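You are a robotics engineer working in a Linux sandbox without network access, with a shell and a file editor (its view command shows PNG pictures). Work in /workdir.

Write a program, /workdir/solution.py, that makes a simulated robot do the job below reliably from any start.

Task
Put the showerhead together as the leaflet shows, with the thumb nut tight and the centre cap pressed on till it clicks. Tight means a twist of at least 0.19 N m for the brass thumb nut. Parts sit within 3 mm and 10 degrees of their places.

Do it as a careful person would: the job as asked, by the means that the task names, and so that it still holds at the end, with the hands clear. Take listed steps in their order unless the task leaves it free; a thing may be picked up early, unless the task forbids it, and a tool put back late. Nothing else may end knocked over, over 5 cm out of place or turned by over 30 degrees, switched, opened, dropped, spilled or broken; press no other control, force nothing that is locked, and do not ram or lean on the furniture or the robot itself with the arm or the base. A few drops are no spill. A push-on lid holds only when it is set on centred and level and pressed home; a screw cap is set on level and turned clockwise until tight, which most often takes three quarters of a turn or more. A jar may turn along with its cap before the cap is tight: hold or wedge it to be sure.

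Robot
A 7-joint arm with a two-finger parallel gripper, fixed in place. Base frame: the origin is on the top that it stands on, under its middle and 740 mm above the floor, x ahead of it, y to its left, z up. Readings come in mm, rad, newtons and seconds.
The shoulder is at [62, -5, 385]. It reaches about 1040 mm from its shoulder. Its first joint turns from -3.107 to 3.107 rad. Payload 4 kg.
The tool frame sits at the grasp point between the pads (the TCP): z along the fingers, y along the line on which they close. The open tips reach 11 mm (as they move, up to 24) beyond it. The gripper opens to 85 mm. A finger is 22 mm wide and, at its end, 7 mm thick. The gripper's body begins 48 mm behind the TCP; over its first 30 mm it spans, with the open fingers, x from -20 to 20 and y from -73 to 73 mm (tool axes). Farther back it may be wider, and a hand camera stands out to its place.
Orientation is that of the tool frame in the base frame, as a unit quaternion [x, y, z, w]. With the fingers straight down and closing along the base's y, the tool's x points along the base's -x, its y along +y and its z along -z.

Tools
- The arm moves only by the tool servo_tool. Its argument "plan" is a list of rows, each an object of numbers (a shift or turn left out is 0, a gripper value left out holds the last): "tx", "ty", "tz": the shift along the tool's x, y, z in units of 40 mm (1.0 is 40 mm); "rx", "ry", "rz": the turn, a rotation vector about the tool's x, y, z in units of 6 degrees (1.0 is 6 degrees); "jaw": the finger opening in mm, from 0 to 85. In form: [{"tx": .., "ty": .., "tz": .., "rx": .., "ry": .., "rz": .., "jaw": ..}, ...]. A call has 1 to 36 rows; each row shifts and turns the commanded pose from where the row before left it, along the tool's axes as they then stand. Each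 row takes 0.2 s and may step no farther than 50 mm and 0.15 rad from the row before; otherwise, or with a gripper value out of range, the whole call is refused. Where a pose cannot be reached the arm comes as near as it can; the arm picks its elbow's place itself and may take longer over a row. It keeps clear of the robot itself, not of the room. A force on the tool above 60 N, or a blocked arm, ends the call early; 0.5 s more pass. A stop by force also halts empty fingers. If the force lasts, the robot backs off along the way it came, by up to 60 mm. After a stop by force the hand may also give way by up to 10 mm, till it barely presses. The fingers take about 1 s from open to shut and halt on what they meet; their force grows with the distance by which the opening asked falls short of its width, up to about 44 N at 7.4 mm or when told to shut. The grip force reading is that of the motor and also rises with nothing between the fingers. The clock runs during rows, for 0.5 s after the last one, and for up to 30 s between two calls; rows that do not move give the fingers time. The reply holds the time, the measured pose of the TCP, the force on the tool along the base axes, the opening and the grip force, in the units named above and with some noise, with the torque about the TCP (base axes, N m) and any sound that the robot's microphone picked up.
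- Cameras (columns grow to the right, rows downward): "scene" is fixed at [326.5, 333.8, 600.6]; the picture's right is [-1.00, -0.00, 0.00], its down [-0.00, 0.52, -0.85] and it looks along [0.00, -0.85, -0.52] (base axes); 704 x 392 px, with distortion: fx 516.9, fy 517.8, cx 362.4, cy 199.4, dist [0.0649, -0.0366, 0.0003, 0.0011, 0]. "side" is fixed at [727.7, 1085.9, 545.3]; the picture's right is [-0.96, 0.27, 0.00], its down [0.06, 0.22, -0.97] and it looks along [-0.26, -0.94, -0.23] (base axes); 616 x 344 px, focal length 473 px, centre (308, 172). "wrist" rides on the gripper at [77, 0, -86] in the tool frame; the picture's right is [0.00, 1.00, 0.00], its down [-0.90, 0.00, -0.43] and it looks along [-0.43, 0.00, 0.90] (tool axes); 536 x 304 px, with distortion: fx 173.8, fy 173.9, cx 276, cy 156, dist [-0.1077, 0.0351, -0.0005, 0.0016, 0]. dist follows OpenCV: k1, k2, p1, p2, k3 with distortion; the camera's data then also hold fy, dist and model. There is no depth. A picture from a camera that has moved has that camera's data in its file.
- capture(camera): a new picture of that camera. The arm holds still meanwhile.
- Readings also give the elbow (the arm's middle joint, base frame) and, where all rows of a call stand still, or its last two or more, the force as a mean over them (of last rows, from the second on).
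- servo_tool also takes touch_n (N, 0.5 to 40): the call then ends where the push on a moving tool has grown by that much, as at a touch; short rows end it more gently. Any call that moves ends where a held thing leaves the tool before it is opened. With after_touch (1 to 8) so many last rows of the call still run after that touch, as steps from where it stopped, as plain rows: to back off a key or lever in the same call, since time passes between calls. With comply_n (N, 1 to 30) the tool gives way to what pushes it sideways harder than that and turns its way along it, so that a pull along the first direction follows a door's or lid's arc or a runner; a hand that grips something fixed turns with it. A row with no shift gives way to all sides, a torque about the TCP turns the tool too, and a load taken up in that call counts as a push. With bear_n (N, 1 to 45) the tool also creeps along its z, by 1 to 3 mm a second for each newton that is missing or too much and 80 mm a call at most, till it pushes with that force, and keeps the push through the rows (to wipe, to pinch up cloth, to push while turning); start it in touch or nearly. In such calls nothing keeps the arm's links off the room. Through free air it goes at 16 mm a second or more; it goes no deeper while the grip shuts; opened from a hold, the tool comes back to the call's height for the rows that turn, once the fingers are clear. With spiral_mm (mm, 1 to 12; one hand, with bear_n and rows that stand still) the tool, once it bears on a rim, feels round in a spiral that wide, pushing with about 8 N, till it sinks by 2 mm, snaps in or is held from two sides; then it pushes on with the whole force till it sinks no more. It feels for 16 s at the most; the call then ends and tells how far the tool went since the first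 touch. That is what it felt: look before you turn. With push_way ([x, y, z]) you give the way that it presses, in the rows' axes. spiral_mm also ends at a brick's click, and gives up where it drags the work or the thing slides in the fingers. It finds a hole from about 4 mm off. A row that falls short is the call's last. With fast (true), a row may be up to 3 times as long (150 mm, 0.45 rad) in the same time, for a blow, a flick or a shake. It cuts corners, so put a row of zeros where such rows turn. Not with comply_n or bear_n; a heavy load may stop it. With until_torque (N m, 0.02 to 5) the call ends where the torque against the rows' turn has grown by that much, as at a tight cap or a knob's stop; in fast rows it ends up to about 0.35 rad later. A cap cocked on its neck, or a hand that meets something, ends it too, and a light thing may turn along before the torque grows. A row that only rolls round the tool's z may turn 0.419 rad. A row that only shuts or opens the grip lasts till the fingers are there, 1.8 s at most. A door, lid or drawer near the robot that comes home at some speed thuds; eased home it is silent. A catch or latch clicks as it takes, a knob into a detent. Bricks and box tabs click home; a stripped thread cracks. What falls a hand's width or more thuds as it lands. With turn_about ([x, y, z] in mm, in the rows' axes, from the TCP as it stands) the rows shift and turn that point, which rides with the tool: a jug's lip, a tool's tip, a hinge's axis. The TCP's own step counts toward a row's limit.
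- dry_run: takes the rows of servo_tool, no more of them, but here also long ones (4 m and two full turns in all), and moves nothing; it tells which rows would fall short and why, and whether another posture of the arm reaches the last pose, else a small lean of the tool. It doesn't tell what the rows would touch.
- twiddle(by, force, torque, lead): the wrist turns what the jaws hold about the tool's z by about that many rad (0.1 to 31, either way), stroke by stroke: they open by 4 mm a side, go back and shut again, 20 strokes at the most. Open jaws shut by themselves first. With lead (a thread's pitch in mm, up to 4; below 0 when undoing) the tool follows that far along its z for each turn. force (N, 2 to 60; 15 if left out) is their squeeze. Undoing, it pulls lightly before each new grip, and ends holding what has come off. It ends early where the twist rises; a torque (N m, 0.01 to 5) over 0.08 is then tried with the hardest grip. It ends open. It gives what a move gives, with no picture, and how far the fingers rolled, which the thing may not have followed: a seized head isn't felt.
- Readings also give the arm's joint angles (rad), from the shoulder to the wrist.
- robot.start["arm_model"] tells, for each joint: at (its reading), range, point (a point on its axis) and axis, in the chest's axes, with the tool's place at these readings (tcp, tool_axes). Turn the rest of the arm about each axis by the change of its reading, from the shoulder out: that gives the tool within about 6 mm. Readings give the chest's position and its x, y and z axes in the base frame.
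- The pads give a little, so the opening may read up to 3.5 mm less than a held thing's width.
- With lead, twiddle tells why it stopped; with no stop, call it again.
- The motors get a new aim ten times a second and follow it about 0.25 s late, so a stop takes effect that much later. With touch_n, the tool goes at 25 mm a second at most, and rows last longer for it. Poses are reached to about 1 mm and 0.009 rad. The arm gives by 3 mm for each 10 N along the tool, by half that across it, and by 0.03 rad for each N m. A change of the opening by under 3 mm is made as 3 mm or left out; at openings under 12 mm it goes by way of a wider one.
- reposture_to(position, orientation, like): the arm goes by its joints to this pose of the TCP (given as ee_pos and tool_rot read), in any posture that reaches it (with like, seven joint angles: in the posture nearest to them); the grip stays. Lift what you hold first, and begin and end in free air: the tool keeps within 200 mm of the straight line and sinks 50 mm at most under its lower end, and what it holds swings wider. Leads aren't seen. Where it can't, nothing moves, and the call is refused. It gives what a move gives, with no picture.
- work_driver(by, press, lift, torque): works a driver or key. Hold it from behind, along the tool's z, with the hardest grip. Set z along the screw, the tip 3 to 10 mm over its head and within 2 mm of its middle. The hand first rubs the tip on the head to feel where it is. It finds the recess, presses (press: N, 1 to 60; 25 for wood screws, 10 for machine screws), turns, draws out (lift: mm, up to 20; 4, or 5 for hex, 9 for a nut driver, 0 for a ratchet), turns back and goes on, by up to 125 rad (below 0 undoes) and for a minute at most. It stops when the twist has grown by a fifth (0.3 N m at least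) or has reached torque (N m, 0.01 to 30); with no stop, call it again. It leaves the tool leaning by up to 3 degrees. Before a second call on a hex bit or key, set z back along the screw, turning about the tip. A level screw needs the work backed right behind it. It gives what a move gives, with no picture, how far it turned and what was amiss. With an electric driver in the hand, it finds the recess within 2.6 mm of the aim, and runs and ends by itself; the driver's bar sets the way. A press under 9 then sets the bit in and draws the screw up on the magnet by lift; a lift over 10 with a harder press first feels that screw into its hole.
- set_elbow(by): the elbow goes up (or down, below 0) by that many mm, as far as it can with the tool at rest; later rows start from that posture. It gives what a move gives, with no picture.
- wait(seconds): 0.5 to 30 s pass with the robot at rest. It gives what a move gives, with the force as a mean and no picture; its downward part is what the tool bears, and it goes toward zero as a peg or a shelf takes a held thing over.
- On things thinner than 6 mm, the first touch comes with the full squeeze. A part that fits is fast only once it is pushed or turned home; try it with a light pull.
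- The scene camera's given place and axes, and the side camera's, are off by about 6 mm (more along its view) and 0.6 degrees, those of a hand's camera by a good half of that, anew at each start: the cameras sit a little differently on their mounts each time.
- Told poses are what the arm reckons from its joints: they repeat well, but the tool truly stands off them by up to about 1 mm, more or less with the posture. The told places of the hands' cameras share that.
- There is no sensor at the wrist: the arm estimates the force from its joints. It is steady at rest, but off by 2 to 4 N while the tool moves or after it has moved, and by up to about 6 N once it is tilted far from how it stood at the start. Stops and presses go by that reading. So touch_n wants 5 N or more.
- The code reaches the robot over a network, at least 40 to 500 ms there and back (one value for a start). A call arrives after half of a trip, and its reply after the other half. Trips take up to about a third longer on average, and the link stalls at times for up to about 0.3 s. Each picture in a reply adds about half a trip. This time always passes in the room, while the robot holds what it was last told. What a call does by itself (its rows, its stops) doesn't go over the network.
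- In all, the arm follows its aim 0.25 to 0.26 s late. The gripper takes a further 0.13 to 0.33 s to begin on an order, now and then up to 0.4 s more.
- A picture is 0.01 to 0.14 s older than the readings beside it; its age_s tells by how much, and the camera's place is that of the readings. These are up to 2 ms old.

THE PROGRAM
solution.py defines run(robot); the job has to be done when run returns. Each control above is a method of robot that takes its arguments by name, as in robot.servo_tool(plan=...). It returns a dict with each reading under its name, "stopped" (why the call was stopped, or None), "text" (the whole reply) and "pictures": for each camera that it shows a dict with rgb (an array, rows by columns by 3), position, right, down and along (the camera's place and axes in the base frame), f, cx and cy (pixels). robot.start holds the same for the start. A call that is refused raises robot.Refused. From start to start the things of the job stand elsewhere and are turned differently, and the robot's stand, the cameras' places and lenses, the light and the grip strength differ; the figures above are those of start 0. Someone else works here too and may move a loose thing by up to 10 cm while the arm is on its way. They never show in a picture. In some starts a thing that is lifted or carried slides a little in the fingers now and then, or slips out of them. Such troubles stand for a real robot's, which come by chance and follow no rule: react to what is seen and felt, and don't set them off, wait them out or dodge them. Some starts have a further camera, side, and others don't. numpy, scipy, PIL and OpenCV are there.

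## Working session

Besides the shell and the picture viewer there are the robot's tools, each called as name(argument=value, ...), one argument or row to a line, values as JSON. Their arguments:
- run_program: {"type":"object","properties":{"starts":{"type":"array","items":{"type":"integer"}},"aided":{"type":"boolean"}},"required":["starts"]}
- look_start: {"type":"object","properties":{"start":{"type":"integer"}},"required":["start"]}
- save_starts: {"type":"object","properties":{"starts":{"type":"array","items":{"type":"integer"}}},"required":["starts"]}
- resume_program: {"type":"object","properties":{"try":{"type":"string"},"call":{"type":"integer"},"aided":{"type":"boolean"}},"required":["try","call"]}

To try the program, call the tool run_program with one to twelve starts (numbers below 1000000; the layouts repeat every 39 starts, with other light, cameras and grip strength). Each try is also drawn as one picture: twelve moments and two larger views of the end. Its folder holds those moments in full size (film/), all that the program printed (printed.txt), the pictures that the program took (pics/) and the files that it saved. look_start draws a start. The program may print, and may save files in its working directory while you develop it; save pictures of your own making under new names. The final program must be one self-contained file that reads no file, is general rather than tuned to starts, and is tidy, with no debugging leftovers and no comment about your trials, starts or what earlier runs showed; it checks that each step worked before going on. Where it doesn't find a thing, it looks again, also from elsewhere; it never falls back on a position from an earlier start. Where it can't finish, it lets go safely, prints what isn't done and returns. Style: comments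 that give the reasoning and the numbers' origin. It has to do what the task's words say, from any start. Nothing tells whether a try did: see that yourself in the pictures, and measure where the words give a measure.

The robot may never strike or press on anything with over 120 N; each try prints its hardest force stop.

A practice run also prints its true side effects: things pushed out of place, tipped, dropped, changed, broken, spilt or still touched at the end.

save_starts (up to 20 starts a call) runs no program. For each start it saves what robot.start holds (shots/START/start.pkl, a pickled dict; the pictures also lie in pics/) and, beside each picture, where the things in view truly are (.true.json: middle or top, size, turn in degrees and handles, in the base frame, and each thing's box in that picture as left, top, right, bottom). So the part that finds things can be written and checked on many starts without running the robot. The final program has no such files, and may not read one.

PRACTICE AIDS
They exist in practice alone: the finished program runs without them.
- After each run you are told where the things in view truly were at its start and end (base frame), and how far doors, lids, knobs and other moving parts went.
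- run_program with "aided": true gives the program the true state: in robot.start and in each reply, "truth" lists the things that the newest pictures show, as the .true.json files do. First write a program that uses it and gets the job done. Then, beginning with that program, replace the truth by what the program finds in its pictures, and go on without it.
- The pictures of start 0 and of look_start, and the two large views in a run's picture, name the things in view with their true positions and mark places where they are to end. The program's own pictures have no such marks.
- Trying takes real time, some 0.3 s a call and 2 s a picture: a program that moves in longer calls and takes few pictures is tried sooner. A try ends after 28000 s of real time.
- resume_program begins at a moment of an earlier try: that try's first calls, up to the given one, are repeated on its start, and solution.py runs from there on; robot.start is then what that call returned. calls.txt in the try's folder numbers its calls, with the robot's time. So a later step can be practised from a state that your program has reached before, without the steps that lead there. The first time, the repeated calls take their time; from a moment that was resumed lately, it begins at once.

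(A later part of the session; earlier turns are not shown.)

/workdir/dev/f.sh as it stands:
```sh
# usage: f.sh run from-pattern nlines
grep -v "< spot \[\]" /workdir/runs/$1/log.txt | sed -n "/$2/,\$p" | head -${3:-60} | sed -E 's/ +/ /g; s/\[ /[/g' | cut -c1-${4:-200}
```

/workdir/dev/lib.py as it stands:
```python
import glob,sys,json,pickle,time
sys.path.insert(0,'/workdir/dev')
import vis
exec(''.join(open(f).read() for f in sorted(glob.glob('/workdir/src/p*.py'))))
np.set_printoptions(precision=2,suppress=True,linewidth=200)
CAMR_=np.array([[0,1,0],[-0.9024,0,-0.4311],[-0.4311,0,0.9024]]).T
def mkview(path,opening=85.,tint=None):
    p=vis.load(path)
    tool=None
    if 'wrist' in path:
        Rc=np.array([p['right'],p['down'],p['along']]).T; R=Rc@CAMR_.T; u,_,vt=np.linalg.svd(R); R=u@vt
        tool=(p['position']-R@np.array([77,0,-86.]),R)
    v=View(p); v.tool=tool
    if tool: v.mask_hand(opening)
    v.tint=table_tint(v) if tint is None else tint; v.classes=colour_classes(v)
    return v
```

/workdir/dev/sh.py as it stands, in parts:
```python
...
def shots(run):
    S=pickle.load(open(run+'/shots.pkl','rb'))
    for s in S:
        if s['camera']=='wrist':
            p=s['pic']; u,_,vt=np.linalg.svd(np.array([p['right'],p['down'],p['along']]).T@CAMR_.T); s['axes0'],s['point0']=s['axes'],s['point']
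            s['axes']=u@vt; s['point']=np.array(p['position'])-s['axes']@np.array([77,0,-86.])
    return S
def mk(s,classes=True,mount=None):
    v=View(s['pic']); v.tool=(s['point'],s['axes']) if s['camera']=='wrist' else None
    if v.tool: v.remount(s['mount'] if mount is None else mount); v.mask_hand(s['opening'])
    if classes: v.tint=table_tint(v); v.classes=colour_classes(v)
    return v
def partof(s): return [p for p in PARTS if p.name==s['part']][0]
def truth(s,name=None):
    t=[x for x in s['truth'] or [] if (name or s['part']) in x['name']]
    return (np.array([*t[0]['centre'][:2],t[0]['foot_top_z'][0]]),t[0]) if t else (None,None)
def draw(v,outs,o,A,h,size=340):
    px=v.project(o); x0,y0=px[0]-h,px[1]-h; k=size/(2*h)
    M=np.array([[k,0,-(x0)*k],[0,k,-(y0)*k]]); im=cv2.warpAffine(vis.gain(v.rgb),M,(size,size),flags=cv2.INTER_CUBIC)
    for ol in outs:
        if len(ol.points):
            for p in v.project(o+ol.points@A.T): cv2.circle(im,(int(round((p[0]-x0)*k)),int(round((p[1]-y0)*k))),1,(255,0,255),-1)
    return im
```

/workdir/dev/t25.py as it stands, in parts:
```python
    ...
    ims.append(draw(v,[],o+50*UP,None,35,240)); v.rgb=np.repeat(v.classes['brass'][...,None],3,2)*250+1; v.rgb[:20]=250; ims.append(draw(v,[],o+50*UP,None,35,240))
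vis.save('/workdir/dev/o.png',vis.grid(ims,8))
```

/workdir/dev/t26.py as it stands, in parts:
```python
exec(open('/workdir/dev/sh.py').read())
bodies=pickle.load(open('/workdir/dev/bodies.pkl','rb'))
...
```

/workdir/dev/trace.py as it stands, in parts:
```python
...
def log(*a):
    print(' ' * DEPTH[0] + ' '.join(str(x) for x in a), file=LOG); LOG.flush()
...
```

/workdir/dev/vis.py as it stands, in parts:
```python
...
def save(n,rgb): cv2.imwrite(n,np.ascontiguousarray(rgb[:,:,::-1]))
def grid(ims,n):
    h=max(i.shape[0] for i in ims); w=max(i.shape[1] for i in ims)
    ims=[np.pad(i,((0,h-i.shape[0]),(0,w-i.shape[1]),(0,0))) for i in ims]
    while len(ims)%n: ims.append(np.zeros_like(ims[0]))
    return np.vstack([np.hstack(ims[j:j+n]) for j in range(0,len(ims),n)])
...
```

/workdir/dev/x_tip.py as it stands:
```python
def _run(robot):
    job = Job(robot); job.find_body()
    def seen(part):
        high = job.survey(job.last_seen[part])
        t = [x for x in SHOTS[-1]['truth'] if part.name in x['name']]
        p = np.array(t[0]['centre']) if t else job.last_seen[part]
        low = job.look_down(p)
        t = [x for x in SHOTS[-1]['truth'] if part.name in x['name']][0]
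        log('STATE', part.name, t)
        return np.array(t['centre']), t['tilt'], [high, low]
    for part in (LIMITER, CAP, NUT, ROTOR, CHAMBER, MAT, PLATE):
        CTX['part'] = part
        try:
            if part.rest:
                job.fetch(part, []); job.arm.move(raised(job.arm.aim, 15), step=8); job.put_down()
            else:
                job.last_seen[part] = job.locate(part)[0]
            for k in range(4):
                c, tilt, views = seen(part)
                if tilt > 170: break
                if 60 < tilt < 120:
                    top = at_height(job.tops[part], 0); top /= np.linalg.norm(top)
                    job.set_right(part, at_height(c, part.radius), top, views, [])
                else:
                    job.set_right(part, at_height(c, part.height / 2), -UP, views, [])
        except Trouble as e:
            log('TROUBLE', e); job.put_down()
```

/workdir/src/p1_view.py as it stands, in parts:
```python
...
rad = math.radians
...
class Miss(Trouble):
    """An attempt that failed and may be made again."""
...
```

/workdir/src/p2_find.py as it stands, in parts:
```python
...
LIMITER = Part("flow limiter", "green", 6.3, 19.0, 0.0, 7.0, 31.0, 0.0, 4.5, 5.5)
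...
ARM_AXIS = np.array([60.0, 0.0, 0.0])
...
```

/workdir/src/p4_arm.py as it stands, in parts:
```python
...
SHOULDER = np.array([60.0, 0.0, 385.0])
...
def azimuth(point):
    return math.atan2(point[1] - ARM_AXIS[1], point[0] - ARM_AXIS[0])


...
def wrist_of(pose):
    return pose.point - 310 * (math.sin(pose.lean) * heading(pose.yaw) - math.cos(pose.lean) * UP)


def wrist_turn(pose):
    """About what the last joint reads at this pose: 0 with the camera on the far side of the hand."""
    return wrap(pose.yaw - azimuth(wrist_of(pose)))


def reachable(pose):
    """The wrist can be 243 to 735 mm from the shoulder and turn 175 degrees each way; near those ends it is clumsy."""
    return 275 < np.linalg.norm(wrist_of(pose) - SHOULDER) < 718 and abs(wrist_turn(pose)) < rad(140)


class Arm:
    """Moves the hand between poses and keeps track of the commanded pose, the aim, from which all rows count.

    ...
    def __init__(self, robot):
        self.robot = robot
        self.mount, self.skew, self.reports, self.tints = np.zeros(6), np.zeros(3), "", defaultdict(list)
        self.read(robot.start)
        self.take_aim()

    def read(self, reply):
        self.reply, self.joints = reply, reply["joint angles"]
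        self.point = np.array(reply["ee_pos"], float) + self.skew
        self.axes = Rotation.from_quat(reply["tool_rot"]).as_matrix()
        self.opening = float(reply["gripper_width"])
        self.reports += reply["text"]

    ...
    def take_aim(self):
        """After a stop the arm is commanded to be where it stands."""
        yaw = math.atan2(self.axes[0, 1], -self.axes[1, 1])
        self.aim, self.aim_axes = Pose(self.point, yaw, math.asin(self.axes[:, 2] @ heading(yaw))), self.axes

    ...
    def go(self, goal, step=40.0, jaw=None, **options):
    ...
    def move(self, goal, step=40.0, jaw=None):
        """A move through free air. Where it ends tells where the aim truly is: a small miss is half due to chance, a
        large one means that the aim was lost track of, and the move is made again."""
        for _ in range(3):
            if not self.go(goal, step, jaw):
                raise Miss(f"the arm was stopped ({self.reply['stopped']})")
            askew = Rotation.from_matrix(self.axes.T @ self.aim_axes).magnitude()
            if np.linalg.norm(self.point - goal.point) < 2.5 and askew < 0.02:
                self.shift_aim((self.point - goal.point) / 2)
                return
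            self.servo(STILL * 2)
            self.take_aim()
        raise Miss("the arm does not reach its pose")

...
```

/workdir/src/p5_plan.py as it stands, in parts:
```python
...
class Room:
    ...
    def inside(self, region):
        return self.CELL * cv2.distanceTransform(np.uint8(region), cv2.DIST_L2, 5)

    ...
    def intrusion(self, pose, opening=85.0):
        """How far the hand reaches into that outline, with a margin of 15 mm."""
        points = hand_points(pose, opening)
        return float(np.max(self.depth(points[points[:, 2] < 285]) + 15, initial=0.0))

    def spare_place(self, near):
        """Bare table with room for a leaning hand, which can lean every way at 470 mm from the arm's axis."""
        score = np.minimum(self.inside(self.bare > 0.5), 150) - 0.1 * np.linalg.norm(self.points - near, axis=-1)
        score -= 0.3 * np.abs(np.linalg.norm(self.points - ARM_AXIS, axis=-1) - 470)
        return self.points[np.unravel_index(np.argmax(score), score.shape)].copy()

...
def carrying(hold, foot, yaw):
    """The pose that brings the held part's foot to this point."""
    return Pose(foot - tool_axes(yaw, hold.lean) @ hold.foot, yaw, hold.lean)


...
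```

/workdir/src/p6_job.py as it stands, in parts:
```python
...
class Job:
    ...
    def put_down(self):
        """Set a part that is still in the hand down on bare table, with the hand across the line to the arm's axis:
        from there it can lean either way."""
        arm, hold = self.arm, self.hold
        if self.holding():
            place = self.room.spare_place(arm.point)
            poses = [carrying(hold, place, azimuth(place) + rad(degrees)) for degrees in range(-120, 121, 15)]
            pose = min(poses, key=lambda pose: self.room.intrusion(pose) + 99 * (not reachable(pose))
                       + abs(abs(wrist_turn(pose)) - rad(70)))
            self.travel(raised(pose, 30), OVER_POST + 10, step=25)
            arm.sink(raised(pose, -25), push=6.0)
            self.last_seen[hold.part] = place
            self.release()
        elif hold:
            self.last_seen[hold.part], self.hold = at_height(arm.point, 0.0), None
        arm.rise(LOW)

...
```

```bash
cd /workdir; sh dev/f.sh 027_start14 "> locate flow" 130 210 | grep -v "< spot\|fit_part"
```

```text
> locate flow limiter 
 #16 t30 servo7 [613.18 44.11 310.42] F [-1. -1. -1.5] Tz 0.06 w 85.3 g 0.1 J3 0.15 J7 1.75 e718 
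 #17 t32 servo9 [428.08 252.01 310.62] F [-1.4 -1.8 0. ] Tz 0.04 w 85.3 g 0.0 J3 0.39 J7 0.16 e767 
 #18 shot7 wrist truth [411. 238. 0.] yaw -150.0 tilt 0
 #19 t34 servo5 [346.17 194.31 149.01] F [0.3 -0.2 -1.9] Tz 0.01 w 85.3 g 0.1 J3 0.27 J7 0.33 e743 
 #20 shot8 wrist truth [411. 238. 0.] yaw -150.0 tilt 0
< locate [[410.1 237.97 0. ],[view,view]]
#21 t37 servo6 [346.09 194.5 310.52] F [1.1 -1.6 -0.8] Tz -0.07 w 85.3 g 0.1 J3 0.39 J7 0.12 e796 
#22 t38 servo3 [435.19 254.8 309.02] F [-1.9 -1.9 -0.5] Tz 0.01 w 85.3 g 0.1 J3 0.40 J7 0.18 e764 
#23 shot9 wrist truth [411. 238. 0.] yaw -150.0 tilt 0
#24 t40 servo5 [346.65 194.01 149.83] F [0.8 -1.4 1.5] Tz -0.01 w 85.3 g 0.1 J3 0.28 J7 0.35 e743 
#25 shot10 wrist truth [411. 238. 0.] yaw -150.0 tilt 0
STATE flow limiter {'name': 'green flow limiter', 'centre': [411.0, 238.0, 10.0], 'size': [13.0, 13.0, 19.0], 'yaw': -150.0, 'tilt': 0, 'foot_top_z': [0.0, 19.0]}
> set_right flow limiter [411. 238. 9.5] [-0. -0. -1.] [view,view] [] 
 < choose_grip P([425.9 248.43 26.79],35,-38)
 #26 t42 servo6 [425.63 248.83 149.82] F [-0.2 -2.1 1. ] Tz -0.05 w 25.1 g 0.1 J3 0.21 J7 0.12 e573 
 #27 t44 servo2 [426.03 248.83 72.32] F [-0.5 0.5 1.2] Tz 0.17 w 25.1 g 0.0 J3 0.20 J7 0.12 e521 
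 > grip flow limiter [411. 238. 0.] P([425.9 248.43 26.79],35,-38) 
 #28 t45 servo2 [426.43 247.93 52.92] F [-1.5 -1.8 2.8] Tz 0.06 w 25.1 g 0.1 J3 0.19 J7 0.12 e508 
 #29 t46 servo6 [425.83 248.53 26.52] F [0. 0.1 0.9] Tz 0.03 w 25.1 g 0.1 J3 0.19 J7 0.11 e488 {'touch_n': 8.0} 
 #30 t48 servo3 [425.73 248.43 27.52] F [-0.5 0.3 0.5] Tz 0.05 w 12.7 g 20.9 J3 0.19 J7 0.11 e488 
 #31 t49 servo2 [425.53 247.83 41.82] F [-0.1 -2.3 1.8] Tz -0.1 w 12.7 g 21.0 J3 0.19 J7 0.11 e500 
 > put_down 
 #32 t51 servo4 [424.93 248.63 140.52] F [-1.7 -0.7 -0.6] Tz 0.04 w 12.7 g 20.4 J3 0.21 J7 0.12 e567 
 #33 t54 servo15 [279.23 303.03 140.62] F [1.2 -4. 0. ] Tz -0.09 w 12.7 g 21.2 J3 -0.87 J7 1.09 e536 
 #34 t56 servo4 [278.83 302.23 53.02] F [-0.5 -4.1 0. ] Tz -0.34 w 12.7 g 21.2 J3 -0.68 J7 1.23 e448 
 #35 t58 servo14 [278.23 302.43 25.12] F [-0.2 -3.1 0. ] Tz -0.16 w 12.7 g 20.5 J3 -0.64 J7 1.25 e419 {'touch_n': 6.0} ["stopped in row 9: touch; the commanded pose now lies on the row's line, as far along as t
 > release 
 #36 t60 servo3 [278.33 302.33 25.12] F [-0.1 -3.3 -0.3] Tz -0.15 w 22.4 g 0.1 J3 -0.64 J7 1.25 e419 
 #37 t62 servo3 [278.33 301.93 40.12] F [-1.4 -1.6 0.5] Tz -0.39 w 22.4 g 0.1 J3 -0.66 J7 1.24 e436 
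 #38 t63 servo3 [277.73 301.83 129.62] F [0.7 -3.1 -0.8] Tz -0.11 w 22.4 g 0.0 J3 -0.83 J7 1.11 e529 
 #39 t64 servo1 [278.13 301.63 149.72] F [-0.7 -2.6 -1. ] Tz -0.22 w 22.4 g 0.1 J3 -0.89 J7 1.08 e546 
#40 t66 servo6 [278.53 301.83 310.92] F [0.6 -1.8 0.6] Tz 0.07 w 22.4 g 0.1 J3 -1.50 J7 0.87 e638 
#41 t68 servo10 [291.03 344.03 310.02] F [0.4 -0.5 0.9] Tz -0.1 w 85.3 g 0.0 J3 -0.73 J7 -0.32 e765 
#42 shot11 wrist truth [276. 320. -2.] yaw -169.0 tilt 90
#43 t71 servo5 [234.05 256.22 149.59] F [-1.8 -2.4 -1.3] Tz 0.01 w 85.3 g 0.2 J3 -0.47 J7 -0.61 e743 
#44 shot12 wrist truth [276. 320. -2.] yaw -169.0 tilt 90
STATE flow limiter {'name': 'green flow limiter', 'centre': [276.0, 320.0, 6.0], 'size': [13.0, 13.0, 19.0], 'yaw': -169.0, 'tilt': 90, 'foot_top_z': [-2.0, 14.0]}
> set_right flow limiter [276. 320. 6.3] [-0.19 0.98 0. ] [view,view] [] 
 < choose_grip P([276. 320. 31.39],101,0)
 #45 t74 servo7 [275.44 320.14 149.38] F [0.4 -1.9 0.2] Tz -0.01 w 25.9 g 0.1 J3 -0.73 J7 0.05 e700 
 #46 t75 servo2 [275.64 319.84 76.58] F [-1. -0.3 1.6] Tz -0.08 w 25.9 g 0.1 J3 -0.54 J7 -0.10 e660 
 > grip flow limiter [276. 320. 0.] P([276. 320. 31.39],101,0) 
 #47 t77 servo2 [275.74 319.74 52.18] F [-1.1 -0.1 -1.1] Tz 0.01 w 25.9 g 0.0 J3 -0.47 J7 -0.16 e646 
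 #48 t78 servo5 [275.64 320.24 31.48] F [2.4 -1.2 0.7] Tz 0.02 w 25.9 g 0.0 J3 -0.41 J7 -0.20 e632 {'touch_n': 8.0} 
 #49 t80 servo3 [276.04 319.84 31.48] F [2.6 -2.1 -0.1] Tz 0.02 w 0.0 g 17.0 J3 -0.40 J7 -0.20 e632 
 > release 
 #50 t82 servo3 [276.04 319.84 31.38] F [2.6 -2.1 0. ] Tz 0.02 w 10.0 g 0.1 J3 -0.40 J7 -0.20 e632 
 #51 t83 servo3 [275.84 320.34 46.28] F [-0.3 -0.6 -0.8] Tz 0.08 w 10.0 g 0.1 J3 -0.45 J7 -0.17 e642 
 #52 t84 servo3 [275.94 320.34 131.38] F [0.7 -0.2 -0.2] Tz 0.0 w 10.0 g 0.0 J3 -0.68 J7 0.01 e691 
 ! grip Miss('the flow limiter is not between the fingers')
! set_right Miss('the flow limiter is not between the fingers')
TROUBLE the flow limiter is not between the fingers
> put_down 
 #53 t85 servo1 [275.84 319.84 149.58] F [1.8 -2.9 0.9] Tz -0.03 w 10.0 g 0.0 J3 -0.73 J7 0.05 e701 
> locate centre cap 
 #54 t88 servo6 [275.84 319.54 309.98] F [-1.5 -2.2 -0.2] Tz 0.06 w 10.0 g 0.1 J3 -1.02 J7 0.33 e761 
 #55 t91 servo11 [535.54 195.74 309.98] F [-0.2 -2.3 -0.6] Tz -0.01 w 85.3 g 0.1 J3 -0.55 J7 -0.27 e726 
 #56 shot13 wrist truth [511. 183. 0.] yaw -22.0 tilt 0
 #57 t93 servo5 [437.71 155.54 149.46] F [0.6 -1.4 -1.2] Tz 0.11 w 85.3 g 0.1 J3 -0.45 J7 -0.46 e714 
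 #58 shot14 wrist truth [511. 183. 0.] yaw -22.0 tilt 0
< locate [[509.96 183.56 -0. ],[view,view]]
#59 t96 servo6 [438.1 154.73 310.36] F [-0.8 -1. 0.4] Tz -0.16 w 85.3 g 0.0 J3 -0.61 J7 -0.26 e773 
#60 t97 servo3 [537.2 195.83 309.66] F [-0.7 -1.8 -2.1] Tz 0.01 w 85.3 g 0.1 J3 -0.57 J7 -0.27 e724 
#61 shot15 wrist truth [511. 183. 0.] yaw -22.0 tilt 0
#62 t99 servo5 [438.69 153.61 149.72] F [-1.7 1. 1.2] Tz -0.11 w 85.3 g 0.0 J3 -0.46 J7 -0.46 e714 
#63 shot16 wrist truth [511. 183. 0.] yaw -22.0 tilt 0
STATE centre cap {'name': 'white centre cap', 'centre': [511.0, 183.0, 7.0], 'size': [24.0, 24.0, 13.0], 'yaw': -22.0, 'tilt': 0, 'foot_top_z': [0.0, 13.0]}
> set_right centre cap [511. 183. 6.5] [-0. -0. -1.] [view,view] [] 
 < choose_grip P([522.72 187.26 26.52],20,-38)
 #64 t101 servo6 [523.39 186.61 149.34] F [-1.8 -1.2 1.7] Tz 0.11 w 36.7 g 0.0 J3 -0.19 J7 -0.10 e512 
 #65 t103 servo2 [522.19 186.91 71.34] F [0.3 -1.1 1.9] Tz 0.06 w 36.7 g 0.0 J3 -0.18 J7 -0.09 e461 
 > grip centre cap [511. 183. 0.] P([522.72 187.26 26.52],20,-38) 
 #66 t104 servo2 [522.89 187.31 46.84] F [-1.8 -2.7 1.7] Tz -0.09 w 36.5 g 0.1 J3 -0.18 J7 -0.09 e443 
 #67 t105 servo5 [523.29 187.11 26.74] F [-0.8 -2.2 1.6] Tz -0.1 w 36.5 g 0.1 J3 -0.17 J7 -0.08 e426 {'touch_n': 8.0} 
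 #68 t107 servo3 [523.39 187.31 27.04] F [-0.9 -2.2 2.5] Tz -0.12 w 23.2 g 20.9 J3 -0.17 J7 -0.08 e426 
 #69 t108 servo2 [522.99 187.11 42.04] F [-0.1 -2. 0.7] Tz -0.14 w 23.2 g 20.6 J3 -0.17 J7 -0.08 e439 
 > put_down 
 #70 t110 servo4 [522.29 187.31 140.44] F [-1.5 -1.9 -0.2] Tz -0.11 w 23.2 g 20.9 J3 -0.18 J7 -0.09 e507 
 #71 t116 servo14 [374.19 143.01 140.54] F [-1.1 -2. -1.3] Tz -0.01 w 23.2 g 20.7 J3 -1.22 J7 -2.95 e529 ['out of reach, approached as far as the arm can: row 12 (row 12: joint 4 at its end (1 is at the shoulde
 #72 t117 servo2 [374.19 142.81 140.54] F [-1. -2. -1.3] Tz -0.01 w 23.2 g 21.3 J3 -1.22 J7 -2.95 e529 
 #73 t118 servo36 [374.19 142.81 140.54] F [-1.1 -2. -1.3] Tz 0.0 w 23.2 g 20.8 J3 -1.22 J7 -2.95 e529 ['out of reach, approached as far as the arm can: row 1 (row 1: joint 4 at its end (1 is at the shoulder); 
 #74 t119 servo12 [374.19 142.81 140.54] F [-1. -2. -1.3] Tz -0.01 w 23.2 g 20.9 J3 -1.22 J7 -2.95 e529 ['out of reach, approached as far as the arm can: row 1 (row 1: joint 4 at its end (1 is at the shoulder);
 #75 t120 servo2 [374.19 142.81 140.54] F [-1.1 -2. -1.3] Tz 0.0 w 23.2 g 21.0 J3 -1.22 J7 -2.95 e529 
 #76 t121 servo36 [374.19 142.81 140.54] F [-1.1 -2. -1.3] Tz 0.0 w 23.2 g 20.8 J3 -1.22 J7 -2.95 e529 ['out of reach, approached as far as the arm can: row 1 (row 1: joint 4 at its end (1 is at the shoulder); 
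 #77 t122 servo12 [374.19 142.81 140.54] F [-1.1 -2. -1.2] Tz -0.01 w 23.2 g 21.1 J3 -1.22 J7 -2.95 e529 ['out of reach, approached as far as the arm can: row 1 (row 1: joint 4 at its end (1 is at the shoulder)
 #78 t123 servo2 [374.19 142.81 140.54] F [-1.1 -2. -1.3] Tz 0.0 w 23.2 g 20.4 J3 -1.22 J7 -2.95 e529 
 ! put_down Miss('the arm does not reach its pose')
! set_right Miss('the arm does not reach its pose')
TROUBLE the arm does not reach its pose
> put_down 
 #79 t124 servo36 [374.19 142.81 140.54] F [-1.1 -2. -1.3] Tz 0.0 w 23.2 g 20.7 J3 -1.22 J7 -2.95 e529 ['out of reach, approached as far as the arm can: row 1 (row 1: joint 4 at its end (1 is at the shoulder); 
 #80 t125 servo12 [374.19 142.81 140.54] F [-1.1 -2.1 -1.3] Tz 0.01 w 23.2 g 20.5 J3 -1.22 J7 -2.95 e529 ['out of reach, approached as far as the arm can: row 1 (row 1: joint 4 at its end (1 is at the shoulder)
 #81 t126 servo2 [374.19 142.81 140.54] F [-1.1 -2. -1.3] Tz 0.0 w 23.2 g 20.7 J3 -1.22 J7 -2.95 e529 
 #82 t127 servo36 [374.19 142.81 140.54] F [-1.1 -2.1 -1.3] Tz 0.0 w 23.2 g 20.7 J3 -1.22 J7 -2.95 e529 ['out of reach, approached as far as the arm can: row 1 (row 1: joint 4 at its end (1 is at the shoulder);
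 #83 t128 servo12 [374.19 142.81 140.54] F [-1.1 -2.1 -1.3] Tz 0.0 w 23.2 g 20.8 J3 -1.22 J7 -2.95 e529 ['out of reach, approached as far as the arm can: row 1 (row 1: joint 4 at its end (1 is at the shoulder);
 #84 t129 servo2 [374.19 142.81 140.54] F [-1.1 -2.1 -1.3] Tz 0.01 w 23.2 g 20.7 J3 -1.22 J7 -2.95 e529 
 #85 t130 servo36 [374.19 142.81 140.54] F [-1.1 -2. -1.3] Tz 0.02 w 23.2 g 20.7 J3 -1.22 J7 -2.95 e529 ['out of reach, approached as far as the arm can: row 1 (row 1: joint 4 at its end (1 is at the shoulder);
 #86 t131 servo12 [374.19 142.81 140.54] F [-1.1 -2. -1.3] Tz 0.0 w 23.2 g 21.2 J3 -1.22 J7 -2.95 e529 ['out of reach, approached as far as the arm can: row 1 (row 1: joint 4 at its end (1 is at the shoulder); 
 #87 t132 servo2 [374.19 142.81 140.54] F [-1. -2.1 -1.3] Tz 0.01 w 23.2 g 21.1 J3 -1.22 J7 -2.95 e529 
! put_down Miss('the arm does not reach its pose')
Traceback (most recent call last):
 File "solution.py", line 1308, in _run
 job.set_right(part, at_height(c, part.height / 2), -UP, views, [])
 ~~~~~~~~~~~~~^^^^^^^^^^^^^^^^^^^^^^^^^^^^^^^^^^^^^^^^^^^^^^^^^^^^^
 File "solution.py", line 1236, in g
 r = f(*a, **k)
 File "solution.py", line 998, in set_right
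 self.put_down()
 ~~~~~~~~~~~~~^^
 File "solution.py", line 1236, in g
 r = f(*a, **k)
 File "solution.py", line 1044, in put_down
 self.travel(raised(pose, 30), OVER_POST + 10, step=25)
 ~~~~~~~~~~~^^^^^^^^^^^^^^^^^^^^^^^^^^^^^^^^^^^^^^^^^^^
```

View /workdir/runs/027_start14/film.png

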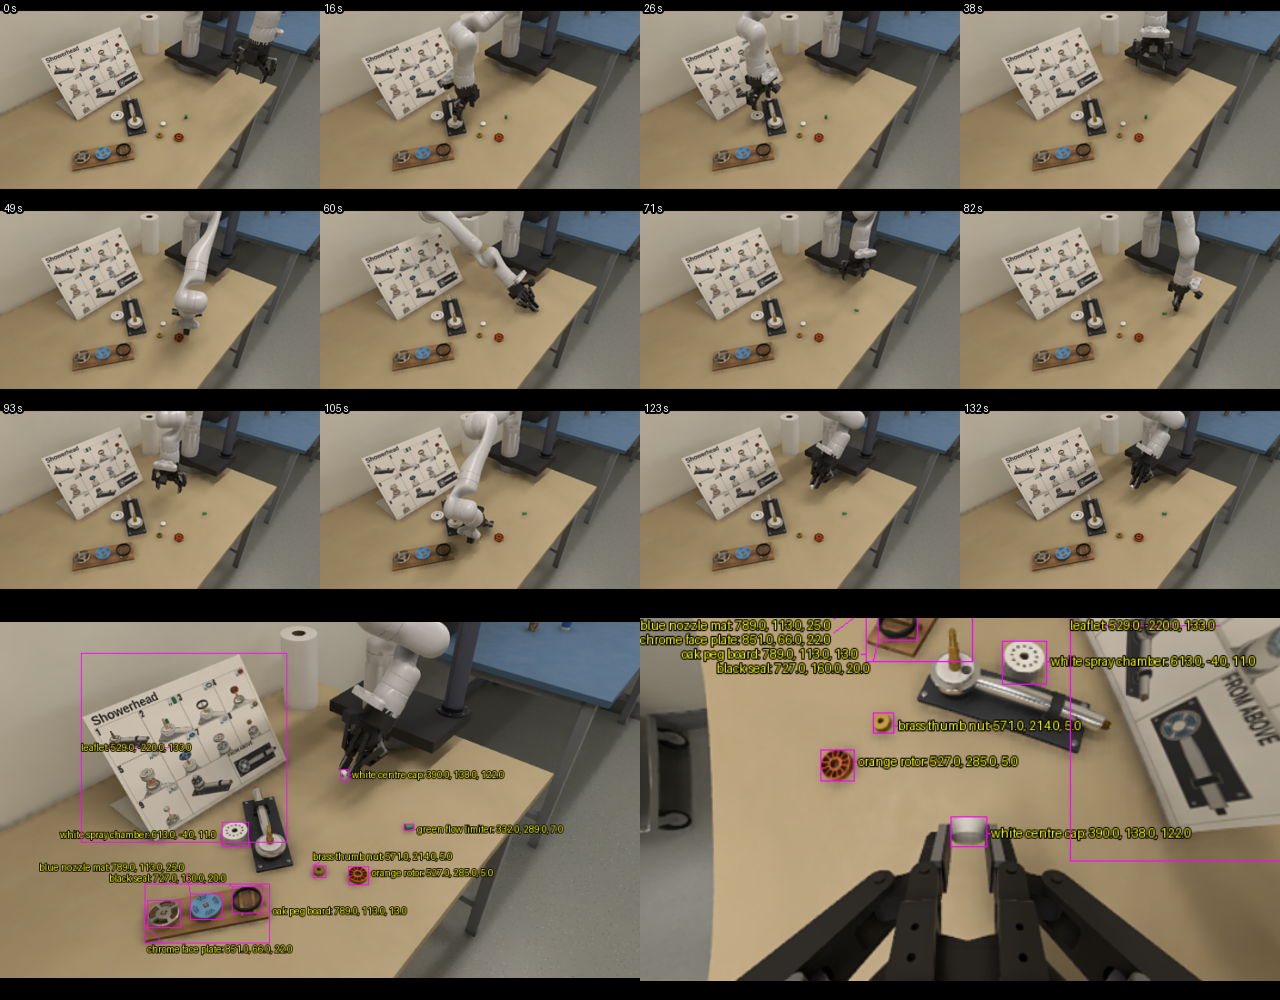

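```bash
cd /workdir && python3 - <<'E'
def sub(path, old, new, count=1):
    s=open(path).read(); assert s.count(old)>=1, (path, old); open(path,'w').write(s.replace(old,new,count))
sub('src/p4_arm.py','''        large one means that the aim was lost track of, and the move is made again."""
        for _ in range(3):
''','''        large one means that the aim was lost track of, and the move is made again. Where it cannot be finished, the arm
        goes back, so as not to be left at the end of a joint."""
        start = self.aim
        for _ in range(3):
''')
sub('src/p4_arm.py','''            self.take_aim()
        raise Miss("the arm does not reach its pose")''','''            self.take_aim()
        self.go(start, step)
        self.take_aim()
        raise Miss("the arm does not reach its pose")''')
sub('src/p4_arm.py','''    """The wrist can be 243 to 735 mm from the shoulder and turn 175 degrees each way; near those ends it is clumsy."""
    return 275 < np.linalg.norm(wrist_of(pose) - SHOULDER) < 718 and abs(wrist_turn(pose)) < rad(140)
''','''    """The wrist can be 243 to 735 mm from the shoulder and turn 175 degrees each way; near those ends it is clumsy.
    So it is when stretched straight, as by a hand that leans far outwards."""
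    if pose.lean > rad(45) and math.cos(pose.yaw - azimuth(pose.point)) > 0.5:
        return False
    return 275 < np.linalg.norm(wrist_of(pose) - SHOULDER) < 718 and abs(wrist_turn(pose)) < rad(140)
''')
sub('src/p5_plan.py','''        """Bare table with room for a leaning hand, which can lean every way at 470 mm from the arm's axis."""
        score = np.minimum(self.inside(self.bare > 0.5), 150) - 0.1 * np.linalg.norm(self.points - near, axis=-1)
        score -= 0.3 * np.abs(np.linalg.norm(self.points - ARM_AXIS, axis=-1) - 470)
''','''        """Bare table with room for a leaning hand, 330 to 600 mm from the arm's axis, where it can lean sideways."""
        score = np.minimum(self.inside(self.bare > 0.5), 150) - 0.1 * np.linalg.norm(self.points - near, axis=-1)
        score -= 1000 * (np.abs(np.linalg.norm(self.points - ARM_AXIS, axis=-1) - 465) > 135)
''')
sub('src/p6_job.py','''            poses = [carrying(hold, place, azimuth(place) + rad(degrees)) for degrees in range(-120, 121, 15)]
            pose = min(poses, key=lambda pose: self.room.intrusion(pose) + 99 * (not reachable(pose))
                       + abs(abs(wrist_turn(pose)) - rad(70)))
''','''            pose = min((carrying(hold, place, azimuth(place) + rad(degrees)) for degrees in (80, -80)),
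                       key=lambda pose: self.room.intrusion(pose) / 5 + abs(wrist_turn(pose) - wrist_turn(arm.aim)))
''')
s=open('dev/x_tip.py').read()
s=s.replace('''                if 60 < tilt < 120:''','''                try: step(part, c, tilt, views)
                except Miss as e: log('MISS', e); job.put_down()
        except Trouble as e:
            log('TROUBLE', e); job.put_down()
@@
                if 60 < tilt < 120:''')
a,b=s.split('@@\n')
b=b.split('        except Trouble')[0]
b=''.join(l[8:] for l in b.splitlines(True))
a=a.replace("    for part in (LIMITER","    def step(part, c, tilt, views):\n"+b+"    for part in (LIMITER")
open('dev/x_tip.py','w').write(a)
E
cat dev/x_tip.py; sh dev/b.sh dev/x_tip.py
```

```text
def _run(robot):
    job = Job(robot); job.find_body()
    def seen(part):
        high = job.survey(job.last_seen[part])
        t = [x for x in SHOTS[-1]['truth'] if part.name in x['name']]
        p = np.array(t[0]['centre']) if t else job.last_seen[part]
        low = job.look_down(p)
        t = [x for x in SHOTS[-1]['truth'] if part.name in x['name']][0]
        log('STATE', part.name, t)
        return np.array(t['centre']), t['tilt'], [high, low]
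    def step(part, c, tilt, views):
        if 60 < tilt < 120:
            top = at_height(job.tops[part], 0); top /= np.linalg.norm(top)
            job.set_right(part, at_height(c, part.radius), top, views, [])
        else:
            job.set_right(part, at_height(c, part.height / 2), -UP, views, [])
    for part in (LIMITER, CAP, NUT, ROTOR, CHAMBER, MAT, PLATE):
        CTX['part'] = part
        try:
            if part.rest:
                job.fetch(part, []); job.arm.move(raised(job.arm.aim, 15), step=8); job.put_down()
            else:
                job.last_seen[part] = job.locate(part)[0]
            for k in range(4):
                c, tilt, views = seen(part)
                if tilt > 170: break
                try: step(part, c, tilt, views)
                except Miss as e: log('MISS', e); job.put_down()
        except Trouble as e:
            log('TROUBLE', e); job.put_down()
```

run_program(
  starts=[14],
  aided=true,
)

```text
start 14: the program crashed; ended at 228 s after 132 calls; force stops 0; side effects: hs cap is still touched; picture: runs/028_start14/film.png
truly, at the start (base frame, mm): green flow limiter middle [411.0, 238.0, 10.0], turned -150.0 degrees; black seal middle [727.0, 160.0, 20.0], turned 143.0 degrees; orange rotor middle [527.0, 285.0, 5.0], turned -24.0 degrees; white spray chamber middle [613.0, -4.0, 11.0], turned -109.0 degrees; blue nozzle mat middle [789.0, 113.0, 25.0], turned 163.0 degrees; chrome face plate middle [851.0, 66.0, 22.0], turned 128.0 degrees; brass thumb nut middle [571.0, 214.0, 5.0], turned -174.0 degrees; white centre cap middle [511.0, 183.0, 7.0], turned -22.0 degrees
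truly, at the end (base frame, mm): green flow limiter middle [280.0, 324.0, 6.0], turned -134.0 degrees; black seal middle [727.0, 160.0, 20.0], turned 143.0 degrees; orange rotor middle [527.0, 285.0, 5.0], turned -24.0 degrees; white spray chamber middle [613.0, -4.0, 11.0], turned -109.0 degrees; blue nozzle mat middle [789.0, 113.0, 25.0], turned 163.0 degrees; chrome face plate middle [851.0, 66.0, 22.0], turned 128.0 degrees; brass thumb nut middle [571.0, 214.0, 5.0], turned -174.0 degrees; white centre cap middle [357.0, 156.0, 127.0], turned -142.0 degrees; leaflet middle [529.0, -220.0, 133.0], turned 179.0 degrees; oak peg board middle [789.0, 113.0, 13.0], turned 143.0 degrees
arm.travel(goal, z, jaw, step)
    ~~~~~~~~~~^^^^^^^^^^^^^^^^^^^^
  File "solution.py", line 605, in travel
    self.move(goal._replace(point=at_height(goal.point, z)), step, jaw)
    ~~~~~~~~~^^^^^^^^^^^^^^^^^^^^^^^^^^^^^^^^^^^^^^^^^^^^^^^^^^^^^^^^^^
  File "solution.py", line 595, in move
    raise Miss("the arm does not reach its pose")
<run_path>.Miss: the arm does not reach its pose

During handling of the above exception, another exception occurred:

Traceback (most recent call last):
  File "solution.py", line 1317, in _run
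    except Miss as e: log('MISS', e); job.put_down()
                                      ~~~~~~~~~~~~^^
  File "solution.py", line 1242, in g
    r = f(*a, **k)
  File "solution.py", line 1050, in put_down
    self.travel(raised(pose, 30), OVER_POST + 10, step=25)
    ~~~~~~~~~~~^^^^^^^^^^^^^^^^^^^^^^^^^^^^^^^^^^^^^^^^^^^
  File "solution.py", line 850, in travel
    arm.travel(goal, z, jaw, step)
    ~~~~~~~~~~^^^^^^^^^^^^^^^^^^^^
  File "solution.py", line 605, in travel
    self.move(goal._replace(point=at_height(goal.point, z)), step, jaw)
    ~~~~~~~~~^^^^^^^^^^^^^^^^^^^^^^^^^^^^^^^^^^^^^^^^^^^^^^^^^^^^^^^^^^
  File "solution.py", line 595, in move
    raise Miss("the arm does not reach its pose")
<run_path>.Miss: the arm does not reach its pose

During handling of the above exception, another exception occurred:

Traceback (most recent call last):
  File "solution.py", line 1281, in run
    spy = Spy(robot); _run(spy)
                      ~~~~^^^^^
  File "solution.py", line 1319, in _run
    log('TROUBLE', e); job.put_down()
                       ~~~~~~~~~~~~^^
  File "solution.py", line 1242, in g
    r = f(*a, **k)
  File "solution.py", line 1050, in put_down
    self.travel(raised(pose, 30), OVER_POST + 10, step=25)
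    ~~~~~~~~~~~^^^^^^^^^^^^^^^^^^^^^^^^^^^^^^^^^^^^^^^^^^^
  File "solution.py", line 850, in travel
    arm.travel(goal, z, jaw, step)
    ~~~~~~~~~~^^^^^^^^^^^^^^^^^^^^
  File "solution.py", line 605, in travel
    self.move(goal._replace(point=at_height(goal.point, z)), step, jaw)
    ~~~~~~~~~^^^^^^^^^^^^^^^^^^^^^^^^^^^^^^^^^^^^^^^^^^^^^^^^^^^^^^^^^^
  File "solution.py", line 595, in move
    raise Miss("the arm does not reach its pose")
<run_path>.Miss: the arm does not reach its pose
```

```bash
cd /workdir; sh dev/f.sh 028_start14 "> set_right flow" 150 260 | grep -v "< spot\|fit_part" | sed -E 's/F \[[^]]*\] Tz [-0-9.]* //' | head -120
```

```text
> set_right flow limiter [411. 238. 9.5] [-0. -0. -1.] [view,view] [] 
 < choose_grip P([425.9 248.43 26.79],35,-38)
 #26 t43 servo6 [425.93 248.03 149.53] w 25.1 g 0.0 J3 0.21 J7 0.12 e573 
 #27 t44 servo2 [425.13 249.03 71.33] w 25.1 g 0.0 J3 0.20 J7 0.11 e521 
 > grip flow limiter [411. 238. 0.] P([425.9 248.43 26.79],35,-38) 
 #28 t45 servo2 [426.03 248.53 54.23] w 25.1 g 0.0 J3 0.19 J7 0.11 e509 
 #29 t47 servo6 [425.73 248.23 26.73] w 25.1 g 0.1 J3 0.19 J7 0.11 e488 {'touch_n': 8.0} 
 #30 t49 servo3 [425.83 248.33 27.03] w 12.7 g 21.1 J3 0.19 J7 0.11 e489 
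 #31 t50 servo2 [426.43 248.43 42.33] w 12.7 g 20.3 J3 0.19 J7 0.11 e500 
 > put_down 
 #32 t51 servo4 [425.53 248.33 139.53] w 12.7 g 21.5 J3 0.21 J7 0.12 e567 
 #33 t56 servo19 [288.43 307.23 139.93] w 12.7 g 20.6 J3 -1.02 J7 1.77 e503 
 #34 t57 servo4 [287.53 308.63 53.43] w 12.7 g 21.0 J3 -0.91 J7 1.83 e433 
 #35 t60 servo14 [287.53 307.33 24.93] w 12.7 g 21.3 J3 -0.88 J7 1.86 e409 {'touch_n': 6.0} ["stopped in row 9: touch; the commanded pose now lies on the row's line, as far along as the tool got"] foot 0.5
 > release 
 #36 t62 servo3 [286.73 308.23 25.03] w 22.7 g 0.1 J3 -0.88 J7 1.85 e409 
 #37 t63 servo3 [287.73 308.73 40.13] w 22.7 g 0.0 J3 -0.90 J7 1.84 e421 
 #38 t64 servo4 [286.93 307.83 130.23] w 22.7 g 0.1 J3 -1.01 J7 1.76 e494 
 #39 t65 servo1 [287.53 308.03 149.83] w 22.7 g 0.1 J3 -1.04 J7 1.74 e509 
#40 t67 servo6 [287.83 307.73 310.83] w 22.7 g 0.0 J3 -1.29 J7 1.61 e614 
#41 t71 servo13 [291.33 344.23 309.53] w 85.3 g 0.0 J3 -0.39 J7 -0.17 e776 
#42 shot11 wrist truth [277. 321. -2.] yaw -134.0 tilt 90
#43 t73 servo5 [233.63 257.15 149.66] w 85.3 g 0.0 J3 -0.25 J7 -0.34 e751 
#44 shot12 wrist truth [277. 321. -2.] yaw -134.0 tilt 90
STATE flow limiter {'name': 'green flow limiter', 'centre': [277.0, 321.0, 7.0], 'size': [13.0, 13.0, 19.0], 'yaw': -134.0, 'tilt': 90, 'foot_top_z': [-2.0, 15.0]}
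> set_right flow limiter [277. 321. 6.3] [-0.72 0.69 0. ] [view,view] [] 
 < choose_grip P([277. 321. 31.39],136,0)
 #45 t76 servo11 [276.84 321.37 149.57] w 25.9 g 0.1 J3 -0.65 J7 0.72 e707 
 #46 t77 servo2 [277.54 321.27 76.17] w 25.9 g 0.0 J3 -0.47 J7 0.59 e666 
 > grip flow limiter [277. 321. 0.] P([277. 321. 31.39],136,0) 
 #47 t78 servo2 [277.04 320.57 51.77] w 25.9 g 0.0 J3 -0.40 J7 0.53 e651 
 #48 t80 servo5 [277.34 320.87 31.27] w 25.9 g 0.0 J3 -0.34 J7 0.49 e637 {'touch_n': 8.0} 
 #49 t82 servo3 [277.04 320.67 31.87] w 10.5 g 20.6 J3 -0.34 J7 0.49 e637 
 #50 t83 servo2 [277.14 321.17 45.97] w 0.0 g 17.0 J3 -0.38 J7 0.52 e647 ['stopped in row 2: the held thing left the tool; c=m'] 
! set_right Miss('the arm was stopped (stopped in row 2: the held thing left the tool; the commanded pose is now the measured one)')
MISS the arm was stopped (stopped in row 2: the held thing left the tool; the commanded pose is now the measured one)
> put_down 
 #51 t84 servo4 [277.14 321.07 150.47] w 0.0 g 17.2 J3 -0.65 J7 0.73 e708 
#52 t86 servo6 [276.44 320.77 309.67] w 0.0 g 16.6 J3 -0.92 J7 1.00 e767 
#53 t89 servo11 [294.34 345.67 309.17] w 85.3 g 0.1 J3 -0.52 J7 -0.22 e772 
#54 shot13 wrist truth [279. 323. -3.] yaw -134.0 tilt 90
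#55 t91 servo5 [235.53 259.64 150.3 ] w 85.3 g 0.1 J3 -0.34 J7 -0.45 e748 
#56 shot14 wrist truth [279. 323. -3.] yaw -134.0 tilt 90
STATE flow limiter {'name': 'green flow limiter', 'centre': [279.0, 323.0, 7.0], 'size': [13.0, 13.0, 19.0], 'yaw': -134.0, 'tilt': 90, 'foot_top_z': [-3.0, 16.0]}
> set_right flow limiter [279. 323. 6.3] [-0.72 0.69 0. ] [view,view] [] 
 < choose_grip P([279. 323. 31.39],136,0)
 #57 t94 servo11 [279.42 322.93 149.8 ] w 25.9 g 0.1 J3 -0.76 J7 0.65 e696 
 #58 t96 servo2 [278.32 322.03 76.2 ] w 25.9 g 0.1 J3 -0.57 J7 0.49 e656 
 > grip flow limiter [279. 323. 0.] P([279. 323. 31.39],136,0) 
 #59 t97 servo2 [278.72 323.43 51.7 ] w 25.9 g 0.0 J3 -0.50 J7 0.43 e640 
 #60 t98 servo5 [279.82 323.03 31.1 ] w 25.9 g 0.1 J3 -0.45 J7 0.39 e627 {'touch_n': 8.0} 
 #61 t100 servo3 [279.92 323.03 32.1 ] w 10.0 g 20.9 J3 -0.45 J7 0.39 e628 
 #62 t101 servo2 [279.22 322.73 46.3 ] w 0.0 g 17.3 J3 -0.48 J7 0.42 e638 ['stopped in row 2: the held thing left the tool; c=m'] 
! set_right Miss('the arm was stopped (stopped in row 2: the held thing left the tool; the commanded pose is now the measured one)')
MISS the arm was stopped (stopped in row 2: the held thing left the tool; the commanded pose is now the measured one)
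> put_down 
 #63 t103 servo4 [279.02 322.03 150.5 ] w 0.0 g 17.1 J3 -0.74 J7 0.65 e698 
#64 t105 servo6 [278.72 322.33 310. ] w 0.0 g 16.8 J3 -1.01 J7 0.93 e759 
#65 t108 servo11 [296.22 347.53 309.6 ] w 85.3 g 0.0 J3 -0.62 J7 -0.27 e767 
#66 shot15 wrist truth [280. 324. -2.] yaw -134.0 tilt 90
#67 t110 servo5 [236.22 260.52 149.41] w 85.3 g 0.0 J3 -0.40 J7 -0.52 e745 
#68 shot16 wrist truth [280. 324. -2.] yaw -134.0 tilt 90
STATE flow limiter {'name': 'green flow limiter', 'centre': [280.0, 324.0, 6.0], 'size': [13.0, 13.0, 19.0], 'yaw': -134.0, 'tilt': 90, 'foot_top_z': [-2.0, 14.0]}
> set_right flow limiter [280. 324. 6.3] [-0.72 0.69 0. ] [view,view] [] 
 < choose_grip P([280. 324. 31.39],136,0)
 #69 t113 servo11 [280.44 323.41 149.42] w 25.9 g 0.1 J3 -0.81 J7 0.61 e689 
 #70 t114 servo2 [279.64 323.61 75.92] w 25.9 g 0.0 J3 -0.64 J7 0.44 e647 
 > grip flow limiter [280. 324. 0.] P([280. 324. 31.39],136,0) 
 #71 t115 servo2 [280.04 324.31 51.32] w 25.9 g 0.0 J3 -0.58 J7 0.38 e631 
 #72 t117 servo5 [279.84 324.01 31.52] w 25.9 g 0.1 J3 -0.53 J7 0.33 e619 {'touch_n': 8.0} 
 #73 t119 servo3 [279.94 324.01 32.22] w 10.0 g 20.8 J3 -0.53 J7 0.33 e619 
 #74 t120 servo2 [280.64 323.41 45.92] w 0.0 g 16.9 J3 -0.56 J7 0.37 e629 ['stopped in row 2: the held thing left the tool; c=m'] 
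! set_right Miss('the arm was stopped (stopped in row 2: the held thing left the tool; the commanded pose is now the measured one)')
MISS the arm was stopped (stopped in row 2: the held thing left the tool; the commanded pose is now the measured one)
> put_down 
 #75 t122 servo4 [280.44 323.21 150.12] w 0.0 g 16.9 J3 -0.81 J7 0.61 e689 
> locate centre cap 
 #76 t124 servo6 [281.04 323.51 310.52] w 0.0 g 17.0 J3 -1.10 J7 0.88 e750 
 #77 t128 servo16 [534.54 195.61 310.02] w 85.3 g 0.1 J3 -0.49 J7 -0.23 e730 
 #78 shot17 wrist truth [511. 183. 0.] yaw -22.0 tilt 0
 #79 t130 servo5 [437.94 155.1 149.92] w 85.3 g 0.0 J3 -0.40 J7 -0.40 e717 
 #80 shot18 wrist truth [511. 183. 0.] yaw -22.0 tilt 0
< locate [[510.05 183.79 0. ],[view,view]]
#81 t133 servo6 [438.34 155.51 311.03] w 85.3 g 0.1 J3 -0.54 J7 -0.22 e775 
#82 t134 servo3 [537.04 194.91 308.73] w 85.3 g 0.0 J3 -0.51 J7 -0.24 e727 
#83 shot19 wrist truth [511. 183. 0.] yaw -22.0 tilt 0
#84 t136 servo5 [439.95 154.34 150.36] w 85.3 g 0.1 J3 -0.39 J7 -0.39 e717 
#85 shot20 wrist truth [511. 183. 0.] yaw -22.0 tilt 0
STATE centre cap {'name': 'white centre cap', 'centre': [511.0, 183.0, 7.0], 'size': [24.0, 24.0, 13.0], 'yaw': -22.0, 'tilt': 0, 'foot_top_z': [0.0, 13.0]}
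> set_right centre cap [511. 183. 6.5] [-0. -0. -1.] [view,view] [] 
 < choose_grip P([522.72 187.26 26.52],20,-38)
 #86 t138 servo6 [522.25 187.13 149.85] w 37.3 g 0.1 J3 -0.15 J7 -0.08 e514 
 #87 t139 servo2 [523.85 187.33 72.35] w 37.3 g 0.0 J3 -0.14 J7 -0.07 e462 
 > grip centre cap [511. 183. 0.] P([522.72 187.26 26.52],20,-38) 
 #88 t141 servo2 [523.05 187.33 47.05] w 37.3 g 0.0 J3 -0.13 J7 -0.07 e444 
 #89 t142 servo5 [522.35 187.13 25.95] w 37.3 g 0.0 J3 -0.13 J7 -0.07 e427 {'touch_n': 8.0} 
 #90 t144 servo3 [522.35 187.13 26.15] w 23.2 g 20.6 J3 -0.13 J7 -0.07 e428 
 #91 t145 servo2 [522.75 187.13 41.55] w 23.2 g 20.1 J3 -0.13 J7 -0.07 e440 
 > put_down 
 #92 t147 servo4 [521.85 186.73 140.75] w 23.2 g 20.5 J3 -0.14 J7 -0.08 e510 
 #93 t151 servo16 [342.45 171.23 140.55] w 23.2 g 20.8 J3 1.00 J7 -1.84 e529 
 #94 t152 servo4 [343.25 170.73 52.85] w 23.2 g 20.7 J3 0.86 J7 -1.90 e454 
 #95 t155 servo14 [342.45 169.73 25.25] w 23.2 g 20.2 J3 0.83 J7 -1.92 e430 {'touch_n': 6.0} ["stopped in row 9: touch; the commanded pose now lies on the row's line, as far along as the tool got"] foot 1.4
 > release 
 #96 t157 servo3 [343.25 170.33 25.25] w 33.5 g 0.1 J3 0.83 J7 -1.92 e429 
 #97 t158 servo3 [343.05 170.33 40.45] w 33.5 g 0.1 J3 0.85 J7 -1.91 e443 
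 #98 t159 servo3 [342.55 170.03 130.25] w 33.5 g 0.1 J3 0.99 J7 -1.83 e520 
 #99 t160 servo1 [342.65 170.03 149.95] w 33.5 g 0.0 J3 1.02 J7 -1.82 e535 
#100 t162 servo6 [342.95 169.83 310.15] w 33.5 g 0.1 J3 1.16 J7 -1.93 e686 
#101 t168 servo13 [381.15 168.73 309.15] w 84.8 g 0.0 J3 -0.12 J7 -0.03 e793 
#102 shot21 wrist truth [356. 154. -5.] yaw -142.0 tilt 90
#103 t170 servo5 [285.44 117.34 150.25] w 84.8 g 0.1 J3 -0.08 J7 -0.10 e760 
#104 shot22 wrist truth [356. 154. -5.] yaw -142.0 tilt 90
STATE centre cap {'name': 'white centre cap', 'centre': [356.0, 154.0, 12.0], 'size': [24.0, 24.0, 13.0], 'yaw': -142.0, 'tilt': 90, 'foot_top_z': [-5.0, 29.0]}
> set_right centre cap [356. 154. 11.8] [0.62 -0.79 0. ] [view,view] [] 
 < choose_grip P([366.96 140.02 26.52],-52,-38)
 #105 t173 servo12 [367.35 140.45 149.83] w 36.5 g 0.1 J3 -0.03 J7 -0.41 e681 
 #106 t174 servo2 [367.15 140.55 70.23] w 36.5 g 0.0 J3 -0.06 J7 -0.31 e618 
 > grip centre cap [356. 154. 0.] P([366.96 140.02 26.52],-52,-38) 
 #107 t175 servo1 [366.55 139.75 58.53] w 36.5 g 0.0 J3 -0.07 J7 -0.29 e608 
```

```bash
cd /workdir && grep -A14 "#107 " runs/028_start14/log.txt | sed -E 's/F \[[^]]*\] Tz [-0-9.]* //' | cut -c1-420; cat > dev/t27.py <<'E'
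exec(open('/workdir/dev/sh.py').read())
run=sys.argv[1]; S=shots(run); ims=[]
for k in map(int,sys.argv[2:]):
    s=S[k]; t=truth(s)[1]; v=mk(s,False); c=np.array(t['centre']); d=np.linalg.norm(c-v.position); p=partof(s)
    im=draw(v,[],c,None,(p.radius+12)*174/d,300); cv2.putText(im,f"{k} t{t['tilt']} z{s['point'][2]:.0f}",(3,15),0,0.5,(255,255,255)); ims.append(im)
vis.save('/workdir/dev/o.png',vis.grid(ims,6))
E
python3 dev/t27.py runs/028_start14 10 12 14 16 20 22
```

```text
  #107 t175 servo1 [366.55 139.75  58.53] w 36.5 g 0.0 J3 -0.07 J7 -0.29 e608   
  #108 t177 servo7 [366.85 139.85  26.03] w 36.5 g 0.1 J3 -0.08 J7 -0.26 e578 {'touch_n': 8.0}  
  #109 t180 servo3 [366.85 139.85  26.13] w 23.2 g 21.1 J3 -0.07 J7 -0.26 e579   
 #110 t181 servo2 [366.95 139.75  41.43] w 23.2 g 20.8 J3 -0.07 J7 -0.28 e593   
 > put_down 
  #111 t182 servo4 [366.85 139.75 140.83] w 23.2 g 20.8 J3 -0.04 J7 -0.40 e675   
  #112 t190 servo31 [231.05 246.05 140.33] w 23.2 g 20.3 J3 -1.50 J7 -1.36 e534  ['out of reach, approached as far as the arm can: row 19 (row 19: joint 4 at its end (1 is at the shoulder); short by 8.0 mm and 0.122 rad)'] 
  #113 t191 servo2 [231.45 245.95 140.43] w 23.2 g 20.7 J3 -1.50 J7 -1.36 e534   
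  #114 t192 servo13 [230.35 248.65 140.43] w 23.2 g 21.3 J3 -1.50 J7 -1.32 e532  ['out of reach, approached as far as the arm can: row 1 (row 1: joint 4 at its end (1 is at the shoulder); short by 7.0 mm and 0.105 rad)'] 
  #115 t193 servo2 [230.15 248.75 140.43] w 23.2 g 20.5 J3 -1.50 J7 -1.32 e532   
  #116 t194 servo13 [229.05 251.15 140.53] w 23.2 g 21.3 J3 -1.50 J7 -1.30 e531  ['out of reach, approached as far as the arm can: row 1 (row 1: joint 4 at its end (1 is at the shoulder); short by 7.0 mm and 0.087 rad)'] 
  #117 t195 servo2 [229.15 251.05 140.63] w 23.2 g 21.4 J3 -1.50 J7 -1.30 e531   
  #118 t200 servo19 [367.55 141.05 140.83] w 23.2 g 21.1 J3 -1.37 J7 -1.79 e453   
 !  put_down Miss('the arm does not reach its pose')
!  set_right Miss('the arm does not reach its pose')
```

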